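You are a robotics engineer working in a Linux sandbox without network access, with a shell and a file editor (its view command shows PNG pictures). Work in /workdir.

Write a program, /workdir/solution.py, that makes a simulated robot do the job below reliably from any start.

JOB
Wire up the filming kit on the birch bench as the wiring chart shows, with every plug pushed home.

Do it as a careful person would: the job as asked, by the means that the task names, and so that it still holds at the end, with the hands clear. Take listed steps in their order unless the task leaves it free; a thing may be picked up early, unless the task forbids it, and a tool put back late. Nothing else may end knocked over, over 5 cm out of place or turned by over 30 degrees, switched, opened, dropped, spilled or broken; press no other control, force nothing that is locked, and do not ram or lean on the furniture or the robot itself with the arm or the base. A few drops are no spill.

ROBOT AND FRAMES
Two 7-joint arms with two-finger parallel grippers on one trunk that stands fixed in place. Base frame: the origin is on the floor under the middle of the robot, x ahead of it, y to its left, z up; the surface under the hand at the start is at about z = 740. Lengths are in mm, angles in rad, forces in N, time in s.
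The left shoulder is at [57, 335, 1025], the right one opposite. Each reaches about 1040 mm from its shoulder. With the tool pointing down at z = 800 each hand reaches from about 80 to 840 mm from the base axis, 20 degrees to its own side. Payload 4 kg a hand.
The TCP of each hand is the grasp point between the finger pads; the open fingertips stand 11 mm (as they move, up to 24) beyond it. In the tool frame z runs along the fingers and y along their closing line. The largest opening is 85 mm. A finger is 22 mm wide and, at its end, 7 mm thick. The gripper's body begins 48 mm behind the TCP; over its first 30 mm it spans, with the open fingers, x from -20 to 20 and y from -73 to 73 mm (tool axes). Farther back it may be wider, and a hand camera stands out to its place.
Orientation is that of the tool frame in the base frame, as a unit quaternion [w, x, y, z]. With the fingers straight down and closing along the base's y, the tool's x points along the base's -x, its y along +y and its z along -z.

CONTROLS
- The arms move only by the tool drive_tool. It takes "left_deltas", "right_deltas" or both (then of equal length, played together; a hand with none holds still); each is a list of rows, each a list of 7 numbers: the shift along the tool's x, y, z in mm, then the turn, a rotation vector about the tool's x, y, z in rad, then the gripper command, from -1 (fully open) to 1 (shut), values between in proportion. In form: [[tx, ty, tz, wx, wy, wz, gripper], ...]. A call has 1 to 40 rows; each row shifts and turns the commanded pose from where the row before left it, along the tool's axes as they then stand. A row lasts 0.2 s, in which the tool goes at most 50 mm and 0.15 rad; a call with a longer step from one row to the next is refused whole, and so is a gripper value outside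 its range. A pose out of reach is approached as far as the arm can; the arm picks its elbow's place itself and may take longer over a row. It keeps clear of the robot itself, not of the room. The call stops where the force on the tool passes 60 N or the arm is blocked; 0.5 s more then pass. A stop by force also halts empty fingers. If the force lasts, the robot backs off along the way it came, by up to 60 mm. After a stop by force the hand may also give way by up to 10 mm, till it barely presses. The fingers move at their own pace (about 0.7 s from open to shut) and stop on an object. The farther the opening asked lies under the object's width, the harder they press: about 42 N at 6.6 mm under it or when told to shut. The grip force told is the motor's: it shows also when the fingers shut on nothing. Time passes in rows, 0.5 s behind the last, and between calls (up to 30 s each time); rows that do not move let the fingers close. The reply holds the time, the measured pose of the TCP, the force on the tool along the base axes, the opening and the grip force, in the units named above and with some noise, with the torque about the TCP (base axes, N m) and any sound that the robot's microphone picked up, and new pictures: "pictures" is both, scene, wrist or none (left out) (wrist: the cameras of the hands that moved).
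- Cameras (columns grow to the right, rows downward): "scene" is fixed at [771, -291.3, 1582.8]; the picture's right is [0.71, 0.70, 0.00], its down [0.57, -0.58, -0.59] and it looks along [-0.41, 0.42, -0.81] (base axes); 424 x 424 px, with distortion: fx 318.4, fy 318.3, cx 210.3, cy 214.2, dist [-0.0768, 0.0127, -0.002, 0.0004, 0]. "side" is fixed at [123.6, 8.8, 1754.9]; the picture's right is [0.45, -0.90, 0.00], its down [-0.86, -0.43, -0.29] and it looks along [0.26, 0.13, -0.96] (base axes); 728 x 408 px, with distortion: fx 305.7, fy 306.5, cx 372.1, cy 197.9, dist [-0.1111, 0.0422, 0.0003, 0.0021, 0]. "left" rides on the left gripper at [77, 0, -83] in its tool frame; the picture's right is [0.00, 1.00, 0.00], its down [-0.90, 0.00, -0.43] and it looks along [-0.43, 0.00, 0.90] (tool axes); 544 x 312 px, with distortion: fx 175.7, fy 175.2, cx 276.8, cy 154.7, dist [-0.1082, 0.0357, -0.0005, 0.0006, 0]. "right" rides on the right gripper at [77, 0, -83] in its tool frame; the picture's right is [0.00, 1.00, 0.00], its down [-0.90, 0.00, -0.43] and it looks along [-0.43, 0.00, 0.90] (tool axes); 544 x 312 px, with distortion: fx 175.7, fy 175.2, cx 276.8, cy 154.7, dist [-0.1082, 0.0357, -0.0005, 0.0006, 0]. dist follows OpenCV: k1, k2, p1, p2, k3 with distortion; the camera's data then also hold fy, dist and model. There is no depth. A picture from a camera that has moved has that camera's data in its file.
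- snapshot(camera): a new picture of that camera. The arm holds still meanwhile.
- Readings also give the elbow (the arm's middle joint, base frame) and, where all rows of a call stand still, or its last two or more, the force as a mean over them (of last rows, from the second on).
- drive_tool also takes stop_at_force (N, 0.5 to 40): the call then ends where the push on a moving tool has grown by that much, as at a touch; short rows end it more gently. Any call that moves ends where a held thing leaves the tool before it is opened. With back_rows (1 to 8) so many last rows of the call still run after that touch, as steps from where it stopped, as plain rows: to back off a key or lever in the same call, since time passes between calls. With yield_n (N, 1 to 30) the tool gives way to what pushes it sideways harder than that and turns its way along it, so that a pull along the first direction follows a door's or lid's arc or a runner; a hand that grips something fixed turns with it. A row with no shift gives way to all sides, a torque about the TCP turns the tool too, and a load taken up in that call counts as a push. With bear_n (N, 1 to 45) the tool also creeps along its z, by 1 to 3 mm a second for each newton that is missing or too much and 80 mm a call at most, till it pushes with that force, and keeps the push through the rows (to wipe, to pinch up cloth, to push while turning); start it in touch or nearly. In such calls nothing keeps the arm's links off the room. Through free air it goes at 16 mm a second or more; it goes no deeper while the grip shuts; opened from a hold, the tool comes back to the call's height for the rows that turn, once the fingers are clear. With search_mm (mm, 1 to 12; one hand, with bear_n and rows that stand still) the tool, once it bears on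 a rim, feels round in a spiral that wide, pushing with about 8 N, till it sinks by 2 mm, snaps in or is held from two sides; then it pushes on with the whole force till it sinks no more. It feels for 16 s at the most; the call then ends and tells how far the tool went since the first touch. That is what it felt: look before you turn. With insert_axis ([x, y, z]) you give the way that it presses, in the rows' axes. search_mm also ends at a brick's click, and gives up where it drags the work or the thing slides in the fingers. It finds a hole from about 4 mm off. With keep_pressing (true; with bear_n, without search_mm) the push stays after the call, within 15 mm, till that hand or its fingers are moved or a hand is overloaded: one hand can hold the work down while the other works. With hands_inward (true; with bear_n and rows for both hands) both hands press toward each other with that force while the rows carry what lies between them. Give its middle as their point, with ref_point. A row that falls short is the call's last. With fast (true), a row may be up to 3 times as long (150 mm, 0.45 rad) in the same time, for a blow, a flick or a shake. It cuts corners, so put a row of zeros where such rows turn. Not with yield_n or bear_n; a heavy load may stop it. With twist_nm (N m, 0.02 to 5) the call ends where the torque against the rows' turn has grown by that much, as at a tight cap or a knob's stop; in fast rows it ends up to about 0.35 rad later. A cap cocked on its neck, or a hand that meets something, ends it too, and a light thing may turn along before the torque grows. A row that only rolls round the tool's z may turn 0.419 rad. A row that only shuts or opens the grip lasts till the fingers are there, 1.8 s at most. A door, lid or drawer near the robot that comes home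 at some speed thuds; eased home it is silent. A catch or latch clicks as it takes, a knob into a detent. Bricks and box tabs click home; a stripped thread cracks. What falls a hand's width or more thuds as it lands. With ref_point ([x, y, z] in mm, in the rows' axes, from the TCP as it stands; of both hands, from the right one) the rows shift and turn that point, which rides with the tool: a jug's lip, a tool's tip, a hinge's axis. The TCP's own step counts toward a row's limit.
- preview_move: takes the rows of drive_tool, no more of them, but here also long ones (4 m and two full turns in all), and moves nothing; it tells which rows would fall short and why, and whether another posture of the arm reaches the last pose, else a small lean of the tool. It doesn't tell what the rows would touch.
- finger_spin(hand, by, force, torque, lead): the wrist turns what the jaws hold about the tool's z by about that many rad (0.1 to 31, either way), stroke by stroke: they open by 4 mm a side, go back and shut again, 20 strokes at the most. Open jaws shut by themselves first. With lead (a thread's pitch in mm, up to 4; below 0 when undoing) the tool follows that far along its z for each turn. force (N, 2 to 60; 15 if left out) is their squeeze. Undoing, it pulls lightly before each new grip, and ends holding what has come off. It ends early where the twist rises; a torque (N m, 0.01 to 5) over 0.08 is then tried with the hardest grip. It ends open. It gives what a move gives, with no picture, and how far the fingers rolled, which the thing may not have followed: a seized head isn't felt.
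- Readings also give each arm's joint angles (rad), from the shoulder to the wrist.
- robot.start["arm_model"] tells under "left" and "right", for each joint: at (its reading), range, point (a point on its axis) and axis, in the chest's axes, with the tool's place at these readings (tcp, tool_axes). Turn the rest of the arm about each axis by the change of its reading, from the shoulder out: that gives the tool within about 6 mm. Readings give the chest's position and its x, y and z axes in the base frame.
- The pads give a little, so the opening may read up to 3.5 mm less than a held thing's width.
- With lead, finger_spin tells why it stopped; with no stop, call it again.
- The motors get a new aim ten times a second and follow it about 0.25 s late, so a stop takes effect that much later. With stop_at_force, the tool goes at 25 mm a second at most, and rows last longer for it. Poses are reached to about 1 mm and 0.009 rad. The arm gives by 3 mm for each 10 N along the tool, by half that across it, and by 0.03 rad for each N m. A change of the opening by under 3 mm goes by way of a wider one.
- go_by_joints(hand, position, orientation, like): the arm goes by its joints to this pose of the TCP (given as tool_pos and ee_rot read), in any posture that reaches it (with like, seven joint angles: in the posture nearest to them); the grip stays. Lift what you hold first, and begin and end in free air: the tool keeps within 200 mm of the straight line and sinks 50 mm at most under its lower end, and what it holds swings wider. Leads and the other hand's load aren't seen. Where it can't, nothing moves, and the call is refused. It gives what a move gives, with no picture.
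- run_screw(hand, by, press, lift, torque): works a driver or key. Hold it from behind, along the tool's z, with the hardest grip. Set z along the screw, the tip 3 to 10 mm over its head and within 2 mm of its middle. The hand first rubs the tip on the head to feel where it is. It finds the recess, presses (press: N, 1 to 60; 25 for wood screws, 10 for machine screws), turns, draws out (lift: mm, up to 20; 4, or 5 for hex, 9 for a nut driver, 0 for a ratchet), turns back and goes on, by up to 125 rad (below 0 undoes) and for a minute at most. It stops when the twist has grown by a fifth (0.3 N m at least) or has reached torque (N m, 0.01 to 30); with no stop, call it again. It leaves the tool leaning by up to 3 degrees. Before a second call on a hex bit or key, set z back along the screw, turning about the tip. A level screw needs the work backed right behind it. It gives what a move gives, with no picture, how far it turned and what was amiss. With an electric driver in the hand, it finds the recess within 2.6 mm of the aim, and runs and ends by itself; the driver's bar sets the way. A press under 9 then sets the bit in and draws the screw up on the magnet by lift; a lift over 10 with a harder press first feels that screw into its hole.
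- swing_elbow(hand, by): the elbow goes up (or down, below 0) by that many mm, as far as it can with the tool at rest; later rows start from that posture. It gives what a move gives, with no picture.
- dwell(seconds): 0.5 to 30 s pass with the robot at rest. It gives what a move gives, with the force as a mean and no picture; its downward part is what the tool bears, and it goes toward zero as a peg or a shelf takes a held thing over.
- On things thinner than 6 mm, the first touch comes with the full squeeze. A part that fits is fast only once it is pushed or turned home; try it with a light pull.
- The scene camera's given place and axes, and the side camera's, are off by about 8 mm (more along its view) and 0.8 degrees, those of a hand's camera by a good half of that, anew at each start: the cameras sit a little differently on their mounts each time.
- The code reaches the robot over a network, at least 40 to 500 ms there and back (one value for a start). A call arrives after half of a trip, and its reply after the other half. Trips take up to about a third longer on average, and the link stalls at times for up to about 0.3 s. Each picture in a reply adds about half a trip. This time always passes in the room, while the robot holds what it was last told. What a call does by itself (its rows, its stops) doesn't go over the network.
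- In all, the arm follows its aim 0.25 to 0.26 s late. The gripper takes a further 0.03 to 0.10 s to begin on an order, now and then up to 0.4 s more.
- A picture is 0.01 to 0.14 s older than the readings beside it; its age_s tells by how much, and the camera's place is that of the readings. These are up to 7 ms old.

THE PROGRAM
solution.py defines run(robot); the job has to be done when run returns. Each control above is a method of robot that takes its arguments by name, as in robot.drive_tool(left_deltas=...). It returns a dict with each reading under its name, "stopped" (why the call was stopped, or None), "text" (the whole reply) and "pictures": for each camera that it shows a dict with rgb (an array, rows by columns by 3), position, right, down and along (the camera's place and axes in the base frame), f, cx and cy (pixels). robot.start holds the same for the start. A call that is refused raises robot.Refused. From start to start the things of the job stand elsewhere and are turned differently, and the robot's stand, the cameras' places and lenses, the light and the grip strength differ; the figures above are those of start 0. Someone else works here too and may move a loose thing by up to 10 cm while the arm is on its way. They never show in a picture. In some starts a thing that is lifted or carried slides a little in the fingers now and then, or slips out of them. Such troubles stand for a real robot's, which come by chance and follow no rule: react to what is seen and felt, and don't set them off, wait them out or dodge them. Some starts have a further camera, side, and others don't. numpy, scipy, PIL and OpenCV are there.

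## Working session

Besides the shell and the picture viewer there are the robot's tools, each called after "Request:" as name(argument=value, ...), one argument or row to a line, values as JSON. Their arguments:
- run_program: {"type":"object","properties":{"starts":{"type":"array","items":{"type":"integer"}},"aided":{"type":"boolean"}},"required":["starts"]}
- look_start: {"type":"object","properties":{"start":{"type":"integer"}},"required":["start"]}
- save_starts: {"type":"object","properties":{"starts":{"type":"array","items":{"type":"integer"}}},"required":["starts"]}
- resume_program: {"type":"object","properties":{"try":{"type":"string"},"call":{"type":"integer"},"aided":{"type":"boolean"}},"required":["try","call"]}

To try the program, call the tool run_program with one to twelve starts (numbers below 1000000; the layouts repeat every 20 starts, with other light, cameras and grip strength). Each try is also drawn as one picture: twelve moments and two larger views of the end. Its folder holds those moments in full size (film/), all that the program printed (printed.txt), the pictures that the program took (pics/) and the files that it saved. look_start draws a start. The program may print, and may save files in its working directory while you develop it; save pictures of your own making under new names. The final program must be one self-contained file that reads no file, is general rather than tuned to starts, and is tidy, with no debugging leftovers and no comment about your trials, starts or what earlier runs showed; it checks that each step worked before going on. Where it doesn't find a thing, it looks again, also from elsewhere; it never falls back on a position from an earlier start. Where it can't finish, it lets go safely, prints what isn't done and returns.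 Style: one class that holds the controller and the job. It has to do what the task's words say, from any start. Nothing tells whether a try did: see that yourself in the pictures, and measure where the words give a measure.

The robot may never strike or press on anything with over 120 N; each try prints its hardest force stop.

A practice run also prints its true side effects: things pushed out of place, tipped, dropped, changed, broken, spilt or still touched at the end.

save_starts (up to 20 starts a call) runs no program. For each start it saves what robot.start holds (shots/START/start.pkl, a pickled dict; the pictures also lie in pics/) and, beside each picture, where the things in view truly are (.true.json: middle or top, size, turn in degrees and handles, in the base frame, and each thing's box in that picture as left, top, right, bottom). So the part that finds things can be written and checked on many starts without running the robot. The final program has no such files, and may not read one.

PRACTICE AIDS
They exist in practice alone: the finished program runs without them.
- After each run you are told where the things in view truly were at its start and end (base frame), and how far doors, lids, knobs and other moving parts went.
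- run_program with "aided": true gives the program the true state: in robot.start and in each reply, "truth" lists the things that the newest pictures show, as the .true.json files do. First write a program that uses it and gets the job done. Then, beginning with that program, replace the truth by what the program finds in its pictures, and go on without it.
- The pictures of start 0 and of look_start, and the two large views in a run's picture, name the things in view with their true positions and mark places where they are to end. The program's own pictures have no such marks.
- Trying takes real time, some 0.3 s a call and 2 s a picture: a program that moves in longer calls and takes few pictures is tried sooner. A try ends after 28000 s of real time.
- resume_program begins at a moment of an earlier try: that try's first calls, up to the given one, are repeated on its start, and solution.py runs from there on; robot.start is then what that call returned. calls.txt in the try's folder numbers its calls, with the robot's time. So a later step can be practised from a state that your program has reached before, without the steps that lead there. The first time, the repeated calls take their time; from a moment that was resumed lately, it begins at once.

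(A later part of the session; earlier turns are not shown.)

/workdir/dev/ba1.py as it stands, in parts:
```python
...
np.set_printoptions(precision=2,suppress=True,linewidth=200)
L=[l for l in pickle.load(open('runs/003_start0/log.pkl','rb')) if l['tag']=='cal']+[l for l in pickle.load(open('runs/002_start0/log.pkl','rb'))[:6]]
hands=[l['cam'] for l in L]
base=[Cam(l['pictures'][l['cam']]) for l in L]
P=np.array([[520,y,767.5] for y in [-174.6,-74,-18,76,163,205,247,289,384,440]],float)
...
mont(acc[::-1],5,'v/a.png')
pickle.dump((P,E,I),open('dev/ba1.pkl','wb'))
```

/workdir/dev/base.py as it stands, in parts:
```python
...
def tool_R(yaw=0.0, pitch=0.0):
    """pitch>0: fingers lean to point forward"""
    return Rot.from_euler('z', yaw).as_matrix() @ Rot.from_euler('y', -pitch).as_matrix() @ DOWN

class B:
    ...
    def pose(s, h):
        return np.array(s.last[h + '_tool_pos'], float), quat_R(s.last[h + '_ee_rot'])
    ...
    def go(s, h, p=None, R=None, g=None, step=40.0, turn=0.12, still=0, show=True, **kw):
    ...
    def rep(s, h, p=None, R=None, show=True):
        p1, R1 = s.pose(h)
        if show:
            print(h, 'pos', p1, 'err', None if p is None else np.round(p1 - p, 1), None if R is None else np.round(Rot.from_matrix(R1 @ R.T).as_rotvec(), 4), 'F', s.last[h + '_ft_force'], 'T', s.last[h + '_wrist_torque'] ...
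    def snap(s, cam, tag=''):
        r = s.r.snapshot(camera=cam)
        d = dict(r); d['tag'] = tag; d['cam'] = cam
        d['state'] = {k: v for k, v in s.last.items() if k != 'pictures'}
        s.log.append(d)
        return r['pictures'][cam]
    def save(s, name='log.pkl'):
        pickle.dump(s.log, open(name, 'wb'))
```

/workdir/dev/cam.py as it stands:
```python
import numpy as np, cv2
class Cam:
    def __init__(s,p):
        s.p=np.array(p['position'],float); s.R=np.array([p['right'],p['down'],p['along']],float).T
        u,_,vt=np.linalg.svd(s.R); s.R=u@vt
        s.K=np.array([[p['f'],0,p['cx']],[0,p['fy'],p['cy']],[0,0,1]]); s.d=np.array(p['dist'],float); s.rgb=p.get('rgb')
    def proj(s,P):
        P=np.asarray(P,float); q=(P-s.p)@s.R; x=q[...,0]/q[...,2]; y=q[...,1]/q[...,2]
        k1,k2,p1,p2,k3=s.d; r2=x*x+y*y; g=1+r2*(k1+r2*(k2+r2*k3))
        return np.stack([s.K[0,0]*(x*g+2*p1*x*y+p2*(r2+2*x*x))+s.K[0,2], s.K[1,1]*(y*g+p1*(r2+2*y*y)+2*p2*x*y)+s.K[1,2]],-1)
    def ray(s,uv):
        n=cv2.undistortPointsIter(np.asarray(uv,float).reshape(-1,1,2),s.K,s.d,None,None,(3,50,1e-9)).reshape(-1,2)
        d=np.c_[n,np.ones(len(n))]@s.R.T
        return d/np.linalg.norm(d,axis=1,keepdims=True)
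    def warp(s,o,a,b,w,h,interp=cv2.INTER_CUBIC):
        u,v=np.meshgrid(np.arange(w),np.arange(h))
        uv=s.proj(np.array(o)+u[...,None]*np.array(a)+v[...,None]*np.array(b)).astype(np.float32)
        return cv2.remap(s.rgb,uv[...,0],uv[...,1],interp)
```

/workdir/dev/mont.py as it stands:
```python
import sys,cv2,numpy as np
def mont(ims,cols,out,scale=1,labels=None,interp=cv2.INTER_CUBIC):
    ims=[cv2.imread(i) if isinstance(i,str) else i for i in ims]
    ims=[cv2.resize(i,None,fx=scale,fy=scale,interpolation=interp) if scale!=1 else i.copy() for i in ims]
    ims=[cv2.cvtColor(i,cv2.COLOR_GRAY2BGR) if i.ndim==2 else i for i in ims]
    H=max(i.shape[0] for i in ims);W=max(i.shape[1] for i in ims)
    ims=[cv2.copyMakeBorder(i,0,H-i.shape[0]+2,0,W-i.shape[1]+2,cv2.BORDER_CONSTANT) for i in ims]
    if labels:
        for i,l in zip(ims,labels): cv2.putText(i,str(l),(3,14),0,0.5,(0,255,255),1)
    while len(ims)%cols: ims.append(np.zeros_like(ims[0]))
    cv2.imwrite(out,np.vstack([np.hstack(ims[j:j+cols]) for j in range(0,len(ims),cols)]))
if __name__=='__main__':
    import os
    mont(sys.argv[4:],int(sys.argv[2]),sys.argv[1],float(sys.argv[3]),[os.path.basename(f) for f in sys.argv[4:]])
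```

View /workdir/v/a.png

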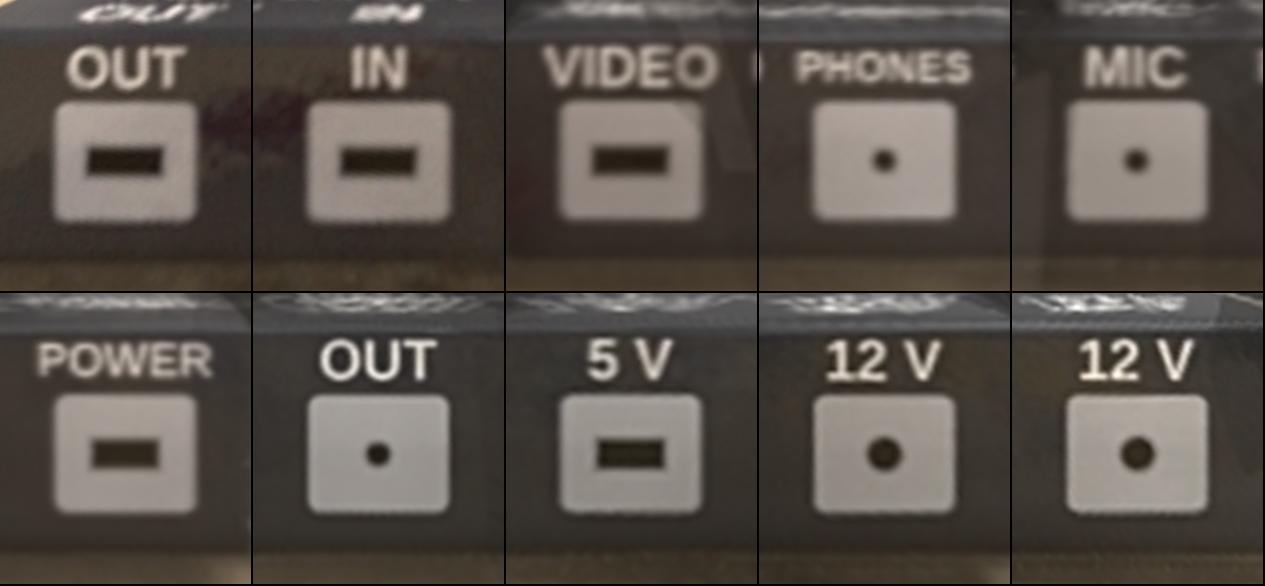

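```bash
cd /workdir; cat > dev/pl1.py <<'EOF'
import pickle,sys,numpy as np,cv2
sys.path.insert(0,'dev')
from cam import *
from mont import mont
from scipy.spatial.transform import Rotation as Rot
P,E,I=pickle.load(open('dev/ba1.pkl','rb'))
E={'left':np.array([ 0.99, -4.31, -2.7 , -0.15,  0.36,  0.3 ]), 'right': np.array([-0.6 ,  0.23, -5.27,  0.64,  0.2 , -0.07])}
L=[l for l in pickle.load(open('runs/003_start0/log.pkl','rb')) if l['tag']=='cal']+[l for l in pickle.load(open('runs/002_start0/log.pkl','rb')) if l['cam'] in E]
cs=[]
for l in L:
    c=Cam(l['pictures'][l['cam']]); e=E[l['cam']]; c.p=c.p+c.R@e[:3]; c.R=c.R@Rot.from_rotvec(e[3:6]/100).as_matrix(); cs.append(c)
ims=[]
for c0,yaw,top in [([412,-75],10,750),([420,95],-14,752),([420,47],3,752),([449,428],28,752)]:
    a=np.array([np.cos(np.radians(yaw)),np.sin(np.radians(yaw)),0]); b=np.array([-a[1],a[0],0])
    C=np.r_[c0,top]
    def sc(c):
        uv=c.proj(C); d=C-c.p; q=d@c.R
        if not(20<uv[0]<520 and 20<uv[1]<190) or q[2]<0: return 1e9
        return np.linalg.norm(d)*(np.linalg.norm(d)/abs(d[2]))**2
    o=sorted(cs,key=sc)
    for c,z in [(o[0],top),(o[0],(top+740)/2+2),(o[1],top)]:
        C=np.r_[c0,z]
        im=c.warp(C-50*a+18*b,a/6,-b/6,510,216)[...,::-1].copy()
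        for k in range(-50,36,5): cv2.line(im,((k+50)*6,0),((k+50)*6,12 if k%10 else (25 if k else 60)),(0,0,0),1)
        for k in range(-15,16,5): cv2.line(im,(500,(18+k)*6),(510,(18+k)*6),(0,0,0),1)
        d=c.p-C; cv2.putText(im,f'{d@a:.0f} {d@b:.0f} {d[2]:.0f}',(5,205),0,0.5,(0,0,0),1)
        ims.append(im)
mont(ims,3,'v/a.png')
EOF
python3 dev/pl1.py
```

```text
(no output)
```

View /workdir/v/a.png

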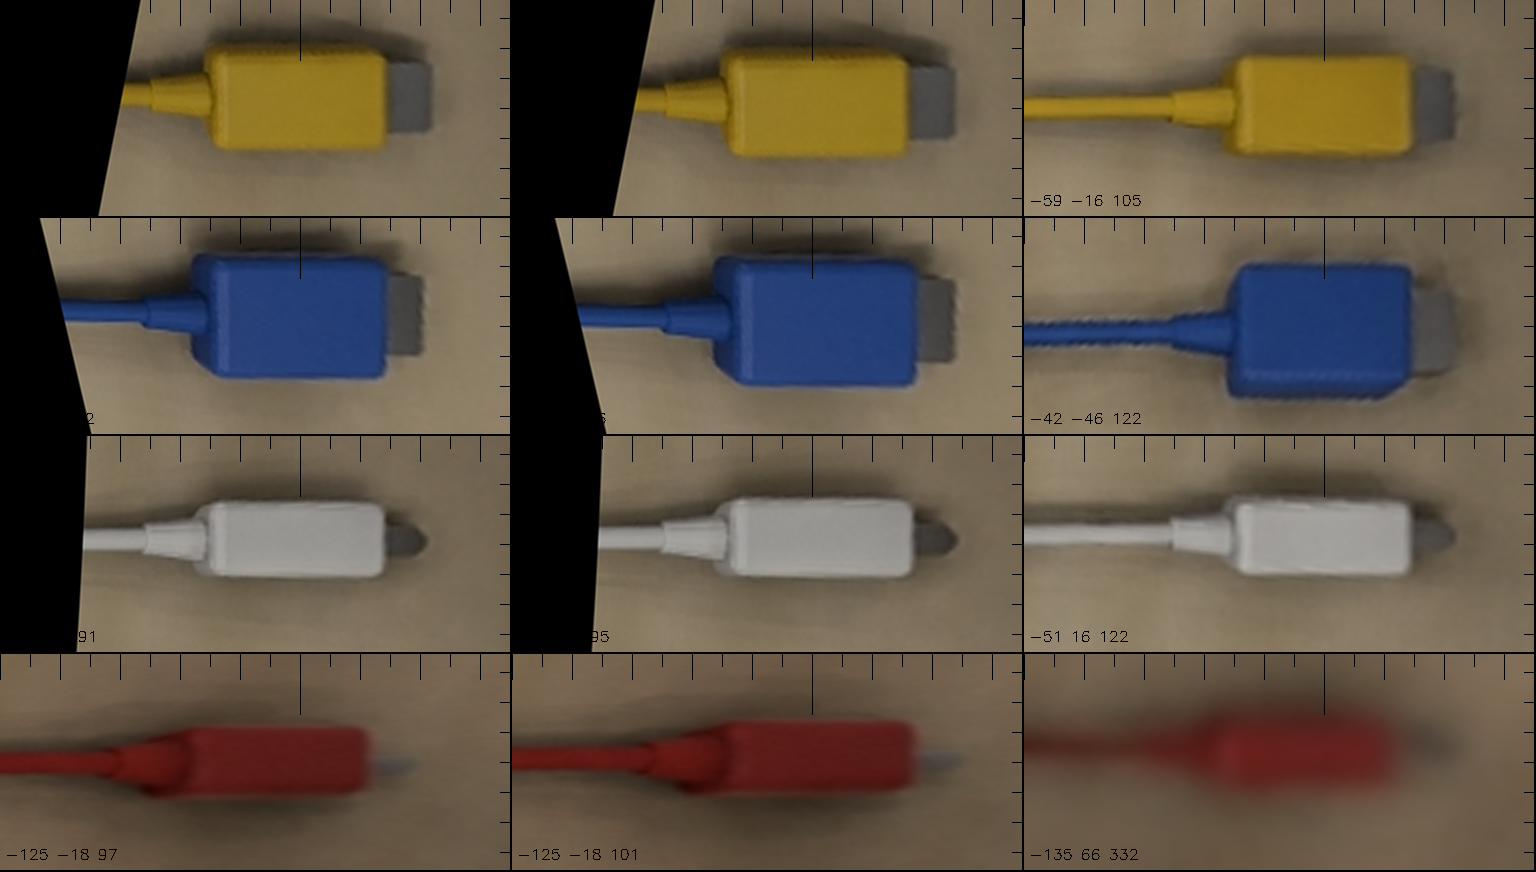

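```bash
cd /workdir; cat >> dev/base.py <<'EOF'

SPEC = {'red': (12, 12, 14), 'white': (13, 12, 10), 'blue': (21, 12, 9), 'yellow': (17, 10, 9)}
SOCK0 = np.array([[515.1, -174.8 + y, 769.9] for y in [0, 102.1, 158.2, 250.2, 337.4, 379.3, 421.3, 463.4, 558.7, 602.6]])
def gcmd(w): return float(np.clip(1 - w / 43.0, -1, 1))
def exact(b, h, p, R, n=3, **kw):
    for i in range(n):
        b.go(h, p, R, show=False, **kw)
        if np.linalg.norm(b.pose(h)[0] - p) < 0.5: break
    b.rep(h, p, R)
def pick(b, h, col, c, yaw, back=3.0, pitch=0.0):
    W, H, N = SPEC[col]
    a = np.array([np.cos(yaw), np.sin(yaw), 0])
    body = np.array([c[0], c[1], 740 + H / 2]) - a * (N - 10) / 2
    R = tool_R(yaw, pitch)
    tip = body - a * back; tip[2] = 741.2 + 11 * np.sin(pitch)
    p = tip - R[:, 2] * 24
    b.go(h, p + [0, 0, 50], R, g=gcmd(W + 14), show=False)
    exact(b, h, p + [0, 0, 15], R)
    exact(b, h, p, R, n=2, step=8)
    b.go(h, g=1)
    p1, R1 = b.pose(h)
    Rp = Rot.from_euler('z', yaw).as_matrix()
    nose = body + a * (15 + N)
    off = R1.T @ (nose - p1); off[1] = 0
    b.snap(h, 'gripped')
    b.go(h, p + [0, 0, 45], R, step=20)
    return off, tool_R(0, pitch)
def extra(r):
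    return [l for l in r['text'].split('\n') if not l.startswith(('left_', 'right_', 'chest', 'clock', 'left j', 'right j'))]
EOF
cat > dev/e3.py <<'EOF'
def run(robot):
    b = B(robot)
    try:
        h = 'right'
        b.go('left', [430, 300, 900], tool_R(-0.9, 0.5), g=-1)
        for col, c, yaw, k in [('yellow', (412, -75), 10, 2), ('white', (420, 47), 3, 1)]:
            N = SPEC[col][2]
            b.go(h, [c[0], c[1], 860], tool_R(0, 0))
            off, R = pick(b, h, col, c, np.radians(yaw))
            print('off', off)
            p = SOCK0[k] - R @ off
            b.go(h, p + [-25, 0, 20], R)
            exact(b, h, p + [-15, 0, 0], R); b.snap(h, 'pre')
            exact(b, h, p + [-3, 0, 0], R); b.snap(h, 'pre')
            for i in range(N + 12):
                b.last = robot.drive_tool(right_deltas=[[-1.0, 0, 0, 0, 0, 0, 1], [0] * 6 + [1], [0] * 6 + [1]])
                print(np.round(b.pose(h)[0] - p, 1), b.last['right_ft_force'], b.last['right_wrist_torque'], b.last['right_opening'], extra(b.last))
                if b.last['right_ft_force'][0] < -30 or b.last['right_ft_force'][0] > 30: break
            b.snap(h, 'in'); b.snap('left', 'in'); b.snap('side', 'in')
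            print([t for t in b.log[-1].get('truth', []) if t['name'] == col + ' plug'] if isinstance(b.log[-1].get('truth'), list) else b.log[-1].get('truth'))
            b.go(h, g=gcmd(SPEC[col][0] + 10))
            b.go(h, b.pose(h)[0] + [-10, 0, 60])
            b.snap(h, 'after')
    finally:
        b.save()
EOF
cat dev/base.py dev/e3.py > solution.py
```

```text
(no output)
```

Request:
run_program(
  starts=[0],
  aided=true,
)

```text
start 0: the program ran to its end; ended at 98 s after 92 calls; force stops 0; side effects: none; picture: runs/004_start0/film.png
truly, at the start (base frame, mm): red lead middle [372.0, 325.0, 743.0]; red plug middle [449.0, 428.0, 746.0], turned -62.0 degrees; red plug middle [501.0, 329.0, 746.0], turned -62.0 degrees; white lead middle [300.0, 89.0, 743.0]; white plug middle [406.0, 157.0, 746.0], turned -82.0 degrees; white plug middle [420.0, 47.0, 746.0], turned -87.0 degrees; blue lead middle [296.0, 69.0, 744.0]; blue plug middle [420.0, 95.0, 746.0], turned -104.0 degrees; blue plug middle [392.0, -13.0, 746.0], turned -104.0 degrees; yellow lead middle [310.0, -149.0, 742.0]; yellow plug middle [412.0, -75.0, 745.0], turned -80.0 degrees; yellow plug middle [431.0, -185.0, 745.0], turned -80.0 degrees; wiring chart middle [787.0, 158.0, 978.0], turned -89.0 degrees
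truly, at the end (base frame, mm): red lead middle [372.0, 325.0, 743.0]; red plug middle [449.0, 428.0, 746.0], turned -62.0 degrees; red plug middle [501.0, 329.0, 746.0], turned -62.0 degrees; white lead middle [356.0, 18.0, 751.0]; white plug middle [406.0, 161.0, 746.0], turned -64.0 degrees; white plug middle [500.0, -73.0, 770.0], turned -90.0 degrees; blue lead middle [295.0, 67.0, 744.0]; blue plug middle [420.0, 94.0, 746.0], turned -101.0 degrees; blue plug middle [392.0, -13.0, 746.0], turned -104.0 degrees; yellow lead middle [360.0, -77.0, 749.0]; yellow plug middle [500.0, -17.0, 770.0], turned -90.0 degrees; yellow plug middle [434.0, -184.0, 745.0], turned -105.0 degrees; wiring chart middle [787.0, 158.0, 978.0], turned -89.0 degrees
01] open 13.3 42.1 stop None t 59.8
off [-27.07351183   0.          19.45574715]
right pos [463.9 -73.3 809.5] err [ 0.9 -0.6  0.1] [0.006 0.002 0.   ] F [-0.3, 0.4, -0.6] T [-0.02, 0.0, -0.02] open 13.3 42.0 stop None t 61.2
right pos [473.  -73.3 788.5] err [-0.  -0.6 -0.9] [0.004 0.002 0.   ] F [-0.1, -0.8, -0.4] T [0.02, 0.0, 0.0] open 13.3 41.5 stop None t 63.8
right pos [484.7 -72.4 789.4] err [-0.3  0.3  0. ] [-0.002 -0.006  0.   ] F [0.7, -0.1, 0.1] T [0.0, 0.03, 0.02] open 13.3 41.9 stop None t 65.8
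[-1.9  0.4  0.9] [-0.7, 0.0, 0.5] [0.03, 0.01, -0.02] 13.3 []
[-0.5 -0.3  0.1] [-1.3, -1.2, -0.3] [0.13, -0.08, -0.01] 13.3 []
[ 0.1  0.2 -0.1] [-0.5, -2.1, -3.9] [-0.02, 0.1, -0.07] 12.9 []
[ 0.1  0.2 -0.1] [-0.7, -2.1, -3.0] [-0.02, 0.12, -0.05] 12.9 []
[0.1 0.2 0. ] [-3.3, -3.8, -3.4] [-0.04, 0.16, -0.09] 12.9 []
[ 0.9 -0.1  0. ] [-2.2, -3.4, -3.5] [-0.09, 0.16, -0.07] 12.9 []
[ 2.   0.  -0.3] [-2.9, -2.3, -2.0] [-0.08, 0.11, -0.06] 12.9 []
[ 2.5  0.  -0.2] [-4.0, -2.5, -3.5] [0.0, 0.13, -0.08] 12.9 []
[ 3.5  0.  -0.2] [-5.5, -2.8, -2.1] [-0.07, 0.13, -0.06] 12.9 []
[ 3.8  0.  -0.1] [-6.5, -3.7, -1.3] [-0.08, 0.14, -0.08] 12.9 []
[ 3.9  0.  -0.1] [-6.8, -3.2, -1.3] [-0.07, 0.15, -0.13] 12.9 []
[ 4.3  0.  -0.1] [-7.6, -4.8, 0.5] [-0.1, 0.18, -0.13] 12.9 []
[ 4.8  0.  -0.1] [-8.3, -4.1, 1.8] [-0.06, 0.12, -0.12] 12.9 []
[7.8 0.1 0. ] [-8.1, -3.6, 1.1] [-0.1, 0.14, -0.09] 12.9 []
[7.8 0.1 0.1] [-6.7, -4.2, -0.6] [-0.1, 0.18, -0.13] 12.9 []
[ 8.4  0.  -0.1] [-8.2, -3.8, 0.0] [-0.1, 0.14, -0.08] 12.9 ['heard: snap']
[ 9.2 -0.1 -0.1] [-8.2, -3.9, -0.4] [-0.05, 0.16, -0.1] 12.9 []
[ 9.4 -0.1 -0.1] [-9.5, -4.7, 0.5] [-0.12, 0.12, -0.07] 12.9 []
[ 9.4 -0.1 -0.1] [-10.9, -3.8, 1.1] [-0.06, 0.15, -0.09] 12.9 []
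[ 9.4 -0.1  0. ] [-12.2, -3.7, 1.4] [-0.06, 0.13, -0.08] 12.9 []
[ 9.5 -0.1  0. ] [-14.6, -4.8, 2.4] [-0.11, 0.14, -0.12] 12.9 []
[9.5 0.  0. ] [-16.6, -5.2, 2.3] [-0.09, 0.15, -0.1] 12.9 []
[{'name': 'white plug', 'centre': [406.0, 161.0, 746.0], 'size': [13.0, 12.0, 50.0], 'yaw': -64.0, 'tilt': 90, 'foot_top_z': [740.0, 752.0]}, {'name': 'white plug', 'centre': [500.0, -73.0, 770.0], 'size': [13.0, 12.0, 50.0], 'yaw': -90.0, 'tilt': 89, 'foot_top_z': [764.0, 777.0]}]
right pos [497.6 -72.7 789.6] err [0.1 0.  0.2] [ 0.    -0.002  0.   ] F [-0.3, 0.8, 0.4] T [0.0, -0.02, 0.0] open 22.8 0.1 stop None t 96.7
right pos [497.6 -71.7 849.9] err [10.   1.   0.3] [ 0.004 -0.02   0.   ] F [0.0, -0.2, -0.5] T [0.01, -0.01, -0.03] open 22.8 0.1 stop None t 97.8
```

```bash
cd /workdir; cat runs/*4_start0/printed.txt | cut -c1-200 | head -64; ls runs/*4_start0/pics/*.png
```

```text
left pos [429.5 300.1 901.5] err [-0.5  0.1  1.5] [-0.0085 -0.0009  0.0011] F [-0.3, 0.6, 0.5] T [0.0, -0.01, -0.01] open 84.8 0.0 stop None t 2.5
right pos [412.8 -76.1 859.9] err [ 0.8 -1.1 -0.1] [0. 0. 0.] F [-0.1, -0.3, 0.6] T [-0.03, 0.02, 0.01] open 84.9 0.1 stop None t 4.5
right pos [409.8 -75.6 780.4] err [ 0.3 -0.2  0.2] [-0.0022  0.0018 -0.0043] F [0.5, -0.3, 0.5] T [-0.01, 0.02, -0.01] open 30.8 0.1 stop None t 7.3
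right pos [409.9 -74.8 765.3] err [0.4 0.6 0.1] [0.     0.     0.0037] F [1.0, -0.1, 0.0] T [0.02, 0.02, -0.01] open 30.8 0.1 stop None t 9.2
right pos [410.  -74.8 765.4] err [0.1 0.  0.1] [0. 0. 0.] F [-0.7, 0.5, 0.2] T [0.01, 0.01, -0.01] open 17.0 41.9 stop None t 10.5
right pos [407.  -77.  808.8] err [-2.5 -1.6 -1.4] [ 0.      0.     -0.0043] F [-0.5, -0.8, -0.7] T [0.04, 0.0, 0.0] open 17.0 41.9 stop None t 12.1
off [-26.43268569   0.          20.4       ]
right pos [464.  -14.8 811. ] err [0.3 1.8 0.7] [-0.002 -0.002  0.   ] F [-0.4, 0.0, -1.6] T [0.05, 0.01, 0.01] open 17.0 41.5 stop None t 13.3
right pos [473.1 -16.5 791.1] err [-0.6  0.1  0.8] [ 0.006 -0.002  0.   ] F [0.0, -0.1, 0.7] T [0.02, -0.02, 0.04] open 17.0 42.1 stop None t 15.9
right pos [486.  -16.4 790.8] err [0.3 0.2 0.5] [ 0.004 -0.002  0.   ] F [0.1, -0.3, 0.2] T [0.01, 0.02, 0.0] open 17.0 42.1 stop None t 18.9
[-2.8  0.3  0.3] [0.7, -0.2, 0.5] [0.0, 0.01, -0.03] 16.9 []
[-0.8  0.2 -0.4] [0.1, -0.3, 0.6] [0.01, 0.01, -0.05] 16.9 []
[ 0.3  0.5 -0.2] [-0.8, 0.2, 1.0] [0.0, -0.02, 0.01] 16.9 []
[ 0.8  0.3 -0.1] [-3.0, -0.3, 1.9] [0.0, 0.0, 0.0] 16.9 []
[ 1.2  0.2 -0.2] [-3.0, 0.3, 0.6] [0.01, 0.04, -0.03] 16.9 []
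[ 1.4  0.1 -0.2] [-3.8, -0.4, 0.5] [-0.02, 0.06, 0.03] 16.9 []
[2.3 0.  0. ] [-5.0, -0.2, 2.8] [-0.02, 0.06, -0.02] 16.9 []
[2.4 0.  0. ] [-5.5, -0.7, 1.4] [-0.02, 0.04, 0.01] 16.9 []
[ 3.3 -0.2  0. ] [-6.5, -0.2, 2.2] [-0.06, 0.08, -0.01] 16.9 []
[ 3.6 -0.3  0. ] [-7.5, -1.3, 2.5] [-0.04, 0.07, -0.01] 16.9 []
[ 3.9 -0.1  0.2] [-8.8, -2.7, 3.2] [-0.06, 0.09, -0.03] 16.9 []
[ 4.  -0.1  0.2] [-9.2, -1.9, 3.3] [-0.05, 0.06, -0.09] 16.9 []
[ 4.7 -0.3  0.2] [-8.5, -1.6, 4.6] [-0.05, 0.08, -0.06] 16.9 []
[ 4.8 -0.3  0.2] [-10.6, -2.0, 4.8] [-0.06, 0.12, -0.06] 16.9 []
[ 7.3 -0.1  0. ] [-9.5, -3.9, 4.4] [-0.07, 0.1, -0.07] 16.9 []
[ 8.1 -0.2  0.1] [-7.7, -3.0, 3.9] [-0.09, 0.09, -0.04] 16.9 ['heard: snap']
[ 9.1 -0.1  0. ] [-10.5, -2.9, 3.9] [-0.05, 0.1, -0.07] 16.9 []
[ 9.2 -0.1  0.1] [-11.2, -2.9, 5.1] [-0.05, 0.14, -0.08] 16.9 []
[ 9.2 -0.1  0.1] [-12.0, -3.3, 3.2] [-0.06, 0.16, -0.06] 16.9 []
[ 9.2 -0.1  0.1] [-13.1, -2.5, 4.0] [-0.05, 0.19, -0.05] 16.9 []
[ 9.3 -0.1  0.2] [-15.1, -2.1, 4.0] [-0.05, 0.19, -0.06] 16.9 []
[{'name': 'yellow plug', 'centre': [500.0, -17.0, 770.0], 'size': [17.0, 10.0, 49.0], 'yaw': -90.0, 'tilt': 89, 'foot_top_z': [765.0, 775.0]}, {'name': 'yellow plug', 'centre': [434.0, -184.0, 745.0],
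right pos [498.  -16.7 790.5] err [0. 0. 0.] [0. 0. 0.] F [0.5, 0.2, -0.3] T [-0.02, -0.02, 0.0] open 26.6 0.1 stop None t 48.5
right pos [495.9 -16.9 851.1] err [ 7.9 -0.2  0.6] [ 0.006 -0.02  -0.002] F [-0.1, -0.6, 0.2] T [0.01, -0.01, -0.03] open 26.6 0.1 stop None t 49.7
right pos [419.1  48.7 859.7] err [-0.9  1.7 -0.3] [-0.004  0.    -0.004] F [-0.7, -0.5, -0.3] T [-0.01, 0.0, 0.03] open 26.6 0.1 stop None t 51.4
right pos [416.9  46.9 779.5] err [-0.1  0.1 -0.7] [ 0.0001 -0.002   0.0056] F [-0.2, -0.1, -0.3] T [0.02, 0.0, 0.03] open 26.6 0.1 stop None t 55.0
right pos [417.9  46.5 764.9] err [ 0.9 -0.3 -0.3] [ 0.0001 -0.004  -0.0044] F [-0.4, 0.1, 0.7] T [-0.01, 0.05, 0.0] open 26.6 0.1 stop None t 57.0
right pos [417.9  46.7 765.4] err [0.  0.2 0.5] [0.0019 0.002  0.01  ] F [-0.1, -0.9, 1.5] T [-0.02, 0.05, 0.0] open 13.3 41.5 stop None t 58.2
right pos [416.2  47.1 809.8] err [-0.8  0.3 -0.4] [ 0.0001 -0.002  -0.0044] F [0.5, -0.3, 0.0] T [0.01, 0.03, -0.01] open 13.3 42.1 stop None t 59.8
off [-27.07351183   0.          19.45574715]
right pos [463.9 -73.3 809.5] err [ 0.9 -0.6  0.1] [0.006 0.002 0.   ] F [-0.3, 0.4, -0.6] T [-0.02, 0.0, -0.02] open 13.3 42.0 stop None t 61.2
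right pos [473.  -73.3 788.5] err [-0.  -0.6 -0.9] [0.004 0.002 0.   ] F [-0.1, -0.8, -0.4] T [0.02, 0.0, 0.0] open 13.3 41.5 stop None t 63.8
right pos [484.7 -72.4 789.4] err [-0.3  0.3  0. ] [-0.002 -0.006  0.   ] F [0.7, -0.1, 0.1] T [0.0, 0.03, 0.02] open 13.3 41.9 stop None t 65.8
[-1.9  0.4  0.9] [-0.7, 0.0, 0.5] [0.03, 0.01, -0.02] 13.3 []
[-0.5 -0.3  0.1] [-1.3, -1.2, -0.3] [0.13, -0.08, -0.01] 13.3 []
[ 0.1  0.2 -0.1] [-0.5, -2.1, -3.9] [-0.02, 0.1, -0.07] 12.9 []
[ 0.1  0.2 -0.1] [-0.7, -2.1, -3.0] [-0.02, 0.12, -0.05] 12.9 []
[0.1 0.2 0. ] [-3.3, -3.8, -3.4] [-0.04, 0.16, -0.09] 12.9 []
[ 0.9 -0.1  0. ] [-2.2, -3.4, -3.5] [-0.09, 0.16, -0.07] 12.9 []
[ 2.   0.  -0.3] [-2.9, -2.3, -2.0] [-0.08, 0.11, -0.06] 12.9 []
[ 2.5  0.  -0.2] [-4.0, -2.5, -3.5] [0.0, 0.13, -0.08] 12.9 []
[ 3.5  0.  -0.2] [-5.5, -2.8, -2.1] [-0.07, 0.13, -0.06] 12.9 []
[ 3.8  0.  -0.1] [-6.5, -3.7, -1.3] [-0.08, 0.14, -0.08] 12.9 []
[ 3.9  0.  -0.1] [-6.8, -3.2, -1.3] [-0.07, 0.15, -0.13] 12.9 []
[ 4.3  0.  -0.1] [-7.6, -4.8, 0.5] [-0.1, 0.18, -0.13] 12.9 []
[ 4.8  0.  -0.1] [-8.3, -4.1, 1.8] [-0.06, 0.12, -0.12] 12.9 []
[7.8 0.1 0. ] [-8.1, -3.6, 1.1] [-0.1, 0.14, -0.09] 12.9 []
[7.8 0.1 0.1] [-6.7, -4.2, -0.6] [-0.1, 0.18, -0.13] 12.9 []
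[ 8.4  0.  -0.1] [-8.2, -3.8, 0.0] [-0.1, 0.14, -0.08] 12.9 ['heard: snap']
[ 9.2 -0.1 -0.1] [-8.2, -3.9, -0.4] [-0.05, 0.16, -0.1] 12.9 []
[ 9.4 -0.1 -0.1] [-9.5, -4.7, 0.5] [-0.12, 0.12, -0.07] 12.9 []
[ 9.4 -0.1 -0.1] [-10.9, -3.8, 1.1] [-0.06, 0.15, -0.09] 12.9 []
[ 9.4 -0.1  0. ] [-12.2, -3.7, 1.4] [-0.06, 0.13, -0.08] 12.9 []
[ 9.5 -0.1  0. ] [-14.6, -4.8, 2.4] [-0.11, 0.14, -0.12] 12.9 []
runs/004_start0/pics/000_left.png
runs/004_start0/pics/000_right.png
runs/004_start0/pics/000_scene.png
runs/004_start0/pics/000_side.png
runs/004_start0/pics/010_right.png
runs/004_start0/pics/018_right.png
runs/004_start0/pics/022_right.png
runs/004_start0/pics/048_right.png
runs/004_start0/pics/050_left.png
runs/004_start0/pics/051_side.png
runs/004_start0/pics/054_right.png
runs/004_start0/pics/065_right.png
runs/004_start0/pics/072_right.png
runs/004_start0/pics/075_right.png
runs/004_start0/pics/103_right.png
runs/004_start0/pics/104_left.png
runs/004_start0/pics/105_side.png
runs/004_start0/pics/109_right.png
```

```bash
cd /workdir; P=runs/004_start0/pics; python3 -c "
import sys; sys.path.insert(0,'dev')
from mont import *
fs=['010_right','018_right','022_right','048_right','065_right','072_right','103_right','109_right']
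mont([cv2.imread('$P/'+f+'.png')[110:290,180:380] for f in fs],4,'v/a.png',2.3,fs)
mont(['$P/050_left.png','$P/104_left.png','$P/105_side.png','$P/109_right.png'],2,'v/b.png',1.2)
"
```

```text
(no output)
```

View /workdir/v/a.png

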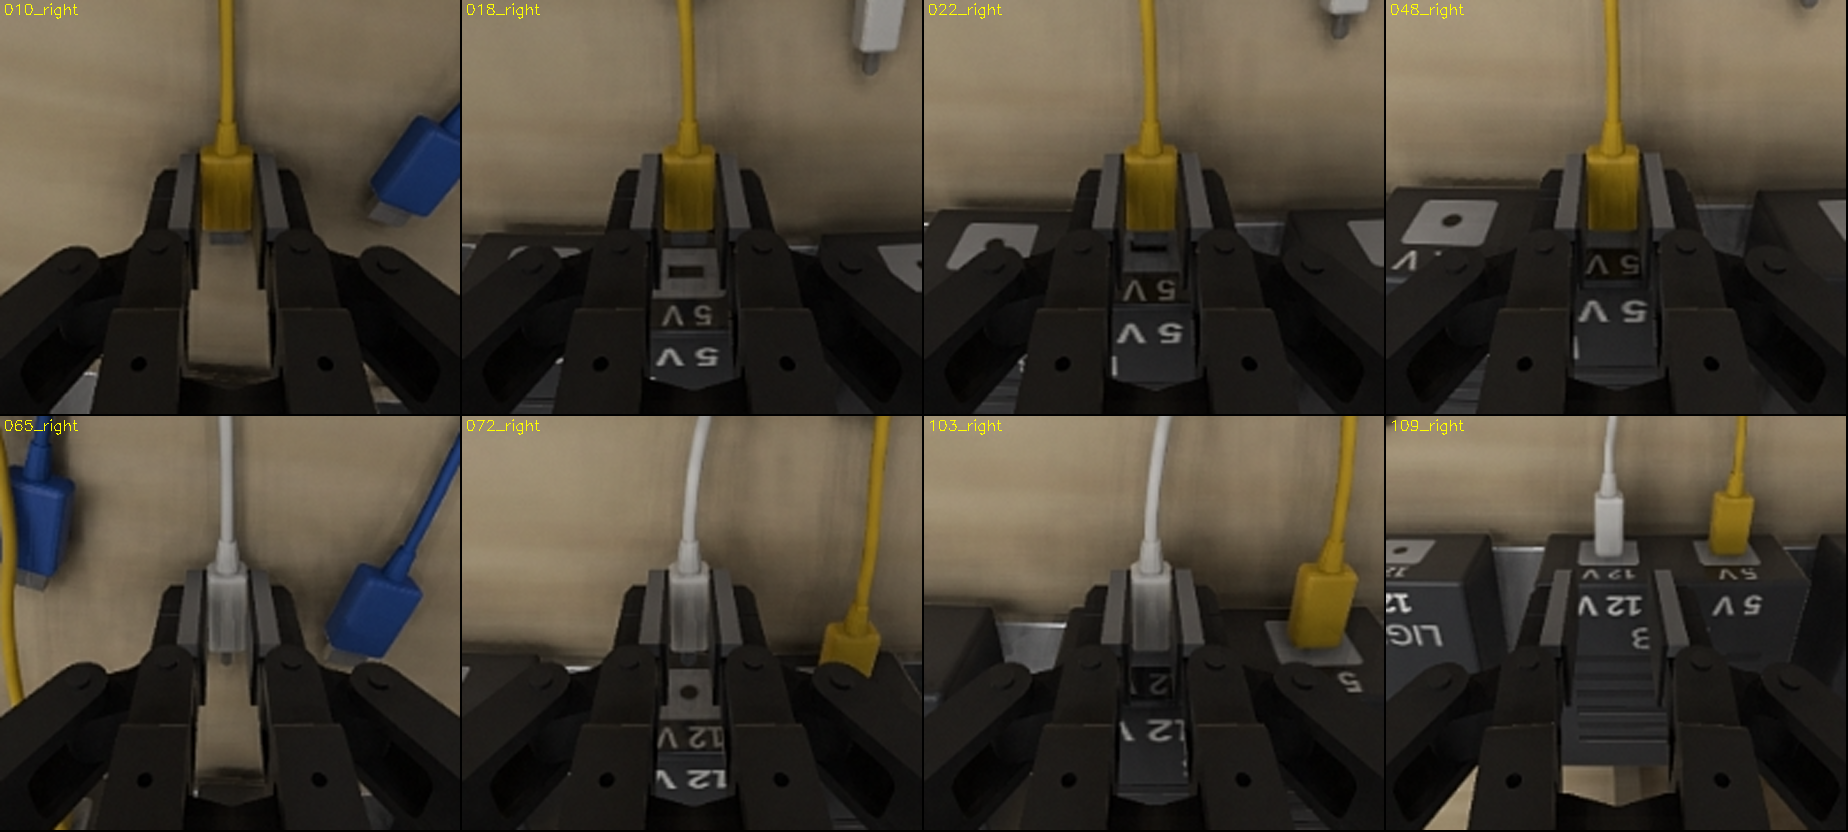

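View /workdir/v/b.png

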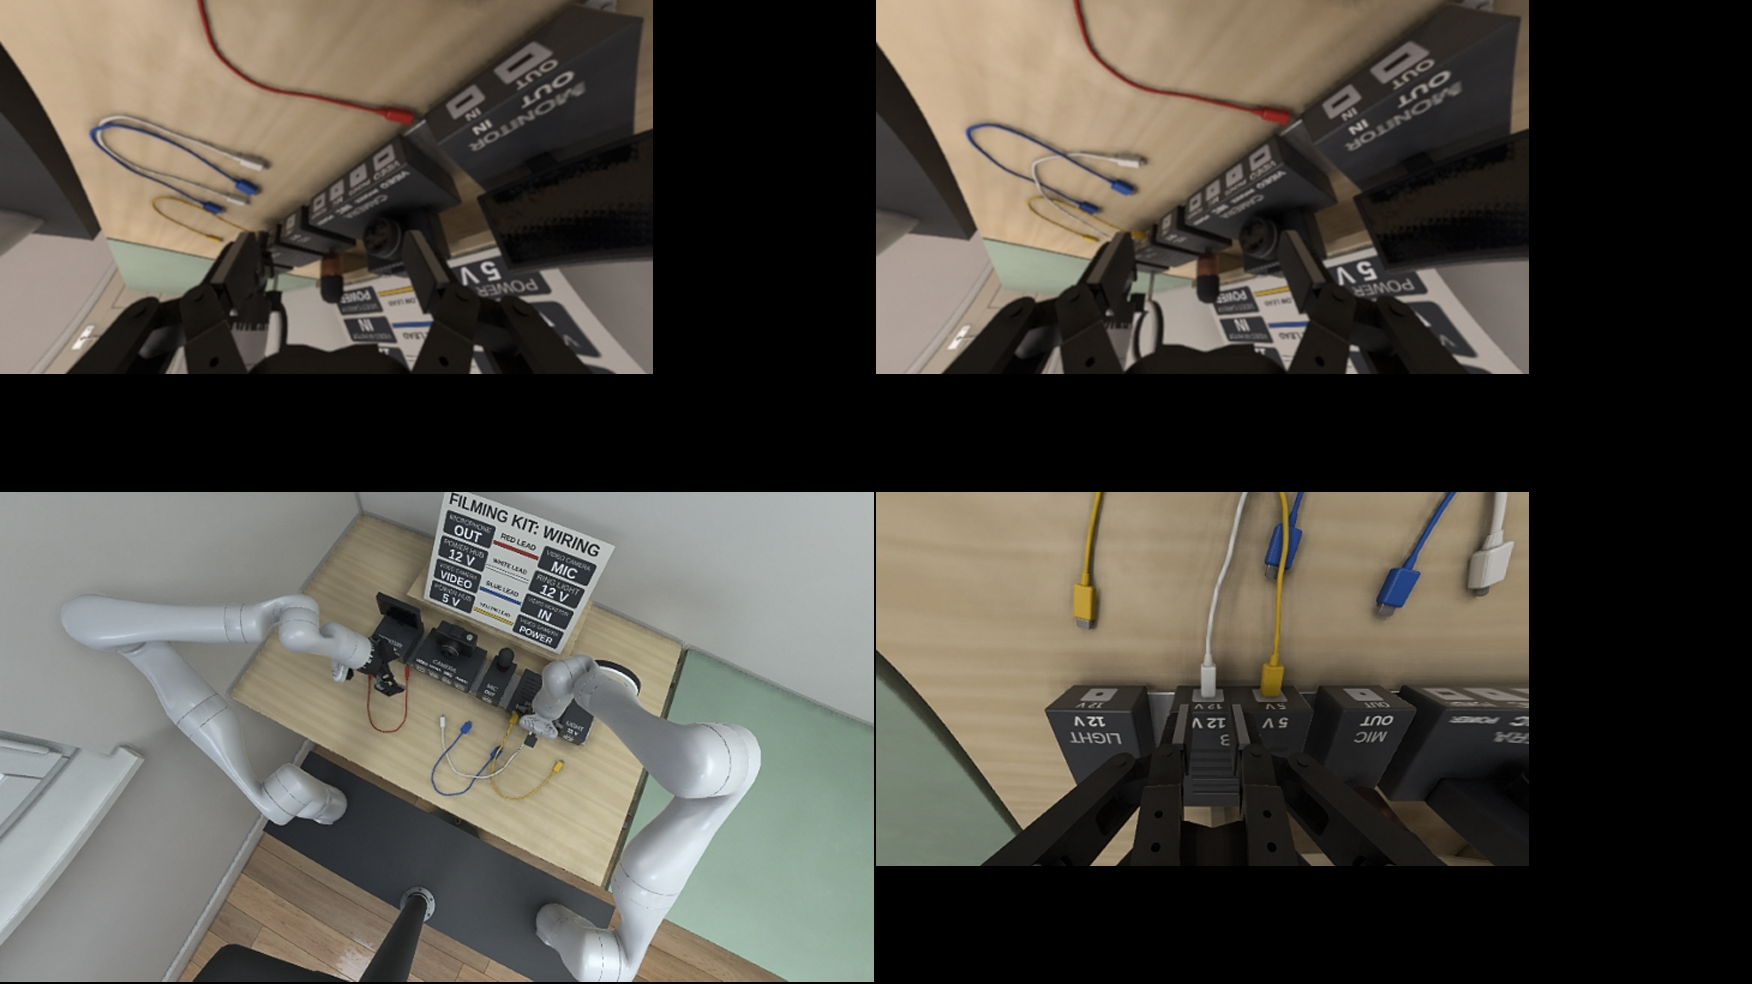

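```bash
cd /workdir; cat > dev/e4.py <<'EOF'
def run(robot):
    b = B(robot)
    def rp(h, p, tag):
        print(tag, np.round(b.pose(h)[0] - p, 1), b.last[h + '_ft_force'], b.last[h + '_opening'], b.last['clock'], (b.last['stopped'] or '')[:150], extra(b.last)[-2:])
    try:
        for h, col, c, yaw, k in [('right', 'yellow', (412, -75), 10, 2), ('left', 'red', (501, 329), 28, 6)]:
            if col == 'red': c = (449, 428); k = 5
            N = SPEC[col][2]
            b.go(h, [c[0], c[1], 860], tool_R(0, 0), show=False)
            off, R = pick(b, h, col, c, np.radians(yaw))
            p = SOCK0[k] - R @ off
            b.go(h, p + [-25, 0, 20], R, show=False)
            for mode, dy, dz in [('push', 1.2, 0), ('push', 0, 1.2), ('push', 2.2, 0), ('search', 0, 0), ('search', 2.5, 0), ('search', -1.5, -2.5), ('bear', 0, 0)]:
                exact(b, h, p + [-4, dy, dz], R)
                if mode == 'push':
                    b.go(h, p + [N + 5, dy, dz], R, step=1.5, stop_at_force=16, show=False)
                elif mode == 'search':
                    b.last = robot.drive_tool(**{h + '_deltas': [[0] * 6 + [1]] * 3}, bear_n=18, search_mm=4, insert_axis=[-1, 0, 0])
                else:
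                    b.last = robot.drive_tool(**{h + '_deltas': [[0] * 6 + [1]] * 12}, bear_n=18, insert_axis=[-1, 0, 0])
                rp(h, p, f'{col} {mode} {dy} {dz}')
                b.snap(h, 'in')
                if mode == 'bear': break
                if mode == 'search' and dy == 0:
                    for i in range(8):
                        b.last = robot.drive_tool(**{h + '_deltas': [[1.5, 0, 0, 0, 0, 0, 1], [0] * 6 + [1], [0] * 6 + [1]]}); rp(h, p, '   pull')
                q = b.pose(h)[0]; q[0] = p[0] - 8
                b.go(h, q, R, step=4, show=False); rp(h, p, '   out')
            b.go(h, g=gcmd(SPEC[col][0] + 10), show=False)
            b.go(h, b.pose(h)[0] + [-10, 0, 60], show=False)
            b.go(h, [400, -200 if h == 'right' else 300, 900], show=False)
        b.snap('side')
    finally:
        b.save()
EOF
cat dev/base.py dev/e4.py > solution.py
```

```text
(no output)
```

Request:
run_program(
  starts=[0],
  aided=true,
)

```text
start 0: the program ran to its end; ended at 168 s after 121 calls; force stops 0; side effects: none; picture: runs/005_start0/film.png
truly, at the start (base frame, mm): red lead middle [372.0, 325.0, 743.0]; red plug middle [449.0, 428.0, 746.0], turned -62.0 degrees; red plug middle [501.0, 329.0, 746.0], turned -62.0 degrees; white lead middle [300.0, 89.0, 743.0]; white plug middle [406.0, 157.0, 746.0], turned -82.0 degrees; white plug middle [420.0, 47.0, 746.0], turned -87.0 degrees; blue lead middle [296.0, 69.0, 744.0]; blue plug middle [420.0, 95.0, 746.0], turned -104.0 degrees; blue plug middle [392.0, -13.0, 746.0], turned -104.0 degrees; yellow lead middle [310.0, -149.0, 742.0]; yellow plug middle [412.0, -75.0, 745.0], turned -80.0 degrees; yellow plug middle [431.0, -185.0, 745.0],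 turned -80.0 degrees; wiring chart middle [787.0, 158.0, 978.0], turned -89.0 degrees
truly, at the end (base frame, mm): red lead middle [397.0, 204.0, 749.0]; red plug middle [502.0, 204.0, 770.0], turned -90.0 degrees; red plug middle [469.0, 294.0, 746.0], turned -28.0 degrees; white lead middle [300.0, 89.0, 743.0]; white plug middle [406.0, 157.0, 746.0], turned -82.0 degrees; white plug middle [420.0, 47.0, 746.0], turned -87.0 degrees; blue lead middle [296.0, 69.0, 744.0]; blue plug middle [420.0, 95.0, 746.0], turned -104.0 degrees; blue plug middle [392.0, -13.0, 746.0], turned -104.0 degrees; yellow lead middle [361.0, -72.0, 750.0]; yellow plug middle [499.0, -17.0, 771.0], turned -90.0 degrees; yellow plug middle [434.0, -183.0, 745.0], turned -111.0 degrees; wiring chart middle [787.0, 158.0, 978.0], turned -89.0 degrees
the force on the tool changed by as much as was asked; the commanded pose now lies on the row's line, as far along as the tool got"]
   out [-6.7  1.9  1.5] [0.4, 0.0, 0.1] 11.7 119.6  []
left pos [478.6 205.1 789.4] err [-0.2  0.6  0. ] [ 0.002  0.006 -0.004] F [0.2, -0.1, -0.2] T [0.0, 0.0, 0.0] open 11.7 42.3 stop None t 122.2
red search 0 0 [14.6 -0.4  0.8] [-0.7, -0.2, -2.4] 11.7 126.5 stopped in row 3 (left hand): it sank and bears again, or is held from two sides; the commanded pose is now the measured one ['heard: snap', 'stopped in row 3 (left hand): it sank and bears again, or is held from two sides; the commanded pose is now the measured one']
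   pull [14.6 -0.5  0.8] [1.3, 1.8, -0.8] 11.7 128.0  []
   pull [14.5 -0.4  0.7] [4.9, 0.6, -2.0] 11.7 129.3  []
   pull [14.4 -0.4  0.6] [7.3, 0.4, -2.2] 11.7 130.6  []
   pull [13.6 -0.4  0.5] [9.1, 0.6, -2.8] 11.7 131.8  []
   pull [12.7 -0.3  0.7] [9.1, 0.6, -3.8] 11.7 133.1  []
   pull [ 7.  -0.3  0.9] [3.3, 1.3, -2.6] 11.7 134.4  []
   pull [ 3.6 -0.1  0.9] [-1.5, 1.2, 0.5] 11.7 135.7  ['heard: pop']
   pull [ 3.6 -0.1  0.9] [-0.2, 0.4, 0.2] 11.7 136.9  []
   out [-9.5  0.2  0.6] [0.0, 0.1, -0.3] 11.7 138.2  []
left pos [478.9 207.3 789.6] err [0.1 0.3 0.2] [0.008 0.    0.002] F [-0.2, 0.5, -0.1] T [0.03, -0.05, 0.0] open 11.7 42.2 stop None t 139.9
red search 2.5 0 [14.8 -1.1  0.9] [-0.7, 0.6, -2.3] 11.7 146.4 stopped in row 3 (left hand): it sank and bears again, or is held from two sides; the commanded pose is now the measured one ['heard: snap', 'stopped in row 3 (left hand): it sank and bears again, or is held from two sides; the commanded pose is now the measured one']
   out [-6.9 -1.2  1. ] [-1.1, -0.7, 0.6] 11.7 148.5  ['heard: pop']
left pos [478.  202.3 787.7] err [-0.8 -0.7  0.8] [ 0.002 -0.004  0.002] F [0.5, -0.4, -0.4] T [-0.02, 0.0, -0.02] open 11.7 41.9 stop None t 151.1
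red search -1.5 -2.5 [14.5 -1.1  0.6] [-1.3, 0.1, -0.9] 11.7 155.8 stopped in row 3 (left hand): it sank and bears again, or is held from two sides; the commanded pose is now the measured one ['heard: snap', 'stopped in row 3 (left hand): it sank and bears again, or is held from two sides; the commanded pose is now the measured one']
   out [-7.5 -2.1 -0.4] [0.5, -0.7, 0.3] 11.7 157.9  ['heard: pop']
left pos [478.8 204.8 788.9] err [ 0.   0.3 -0.5] [0.    0.004 0.006] F [0.8, 0.1, 0.1] T [0.01, 0.01, -0.01] open 11.7 41.6 stop None t 160.5
red bear 0 0 [14.2 -0.8  0.2] [-18.2, 0.5, 5.8] 11.7 163.6  ['heard: snap']
```

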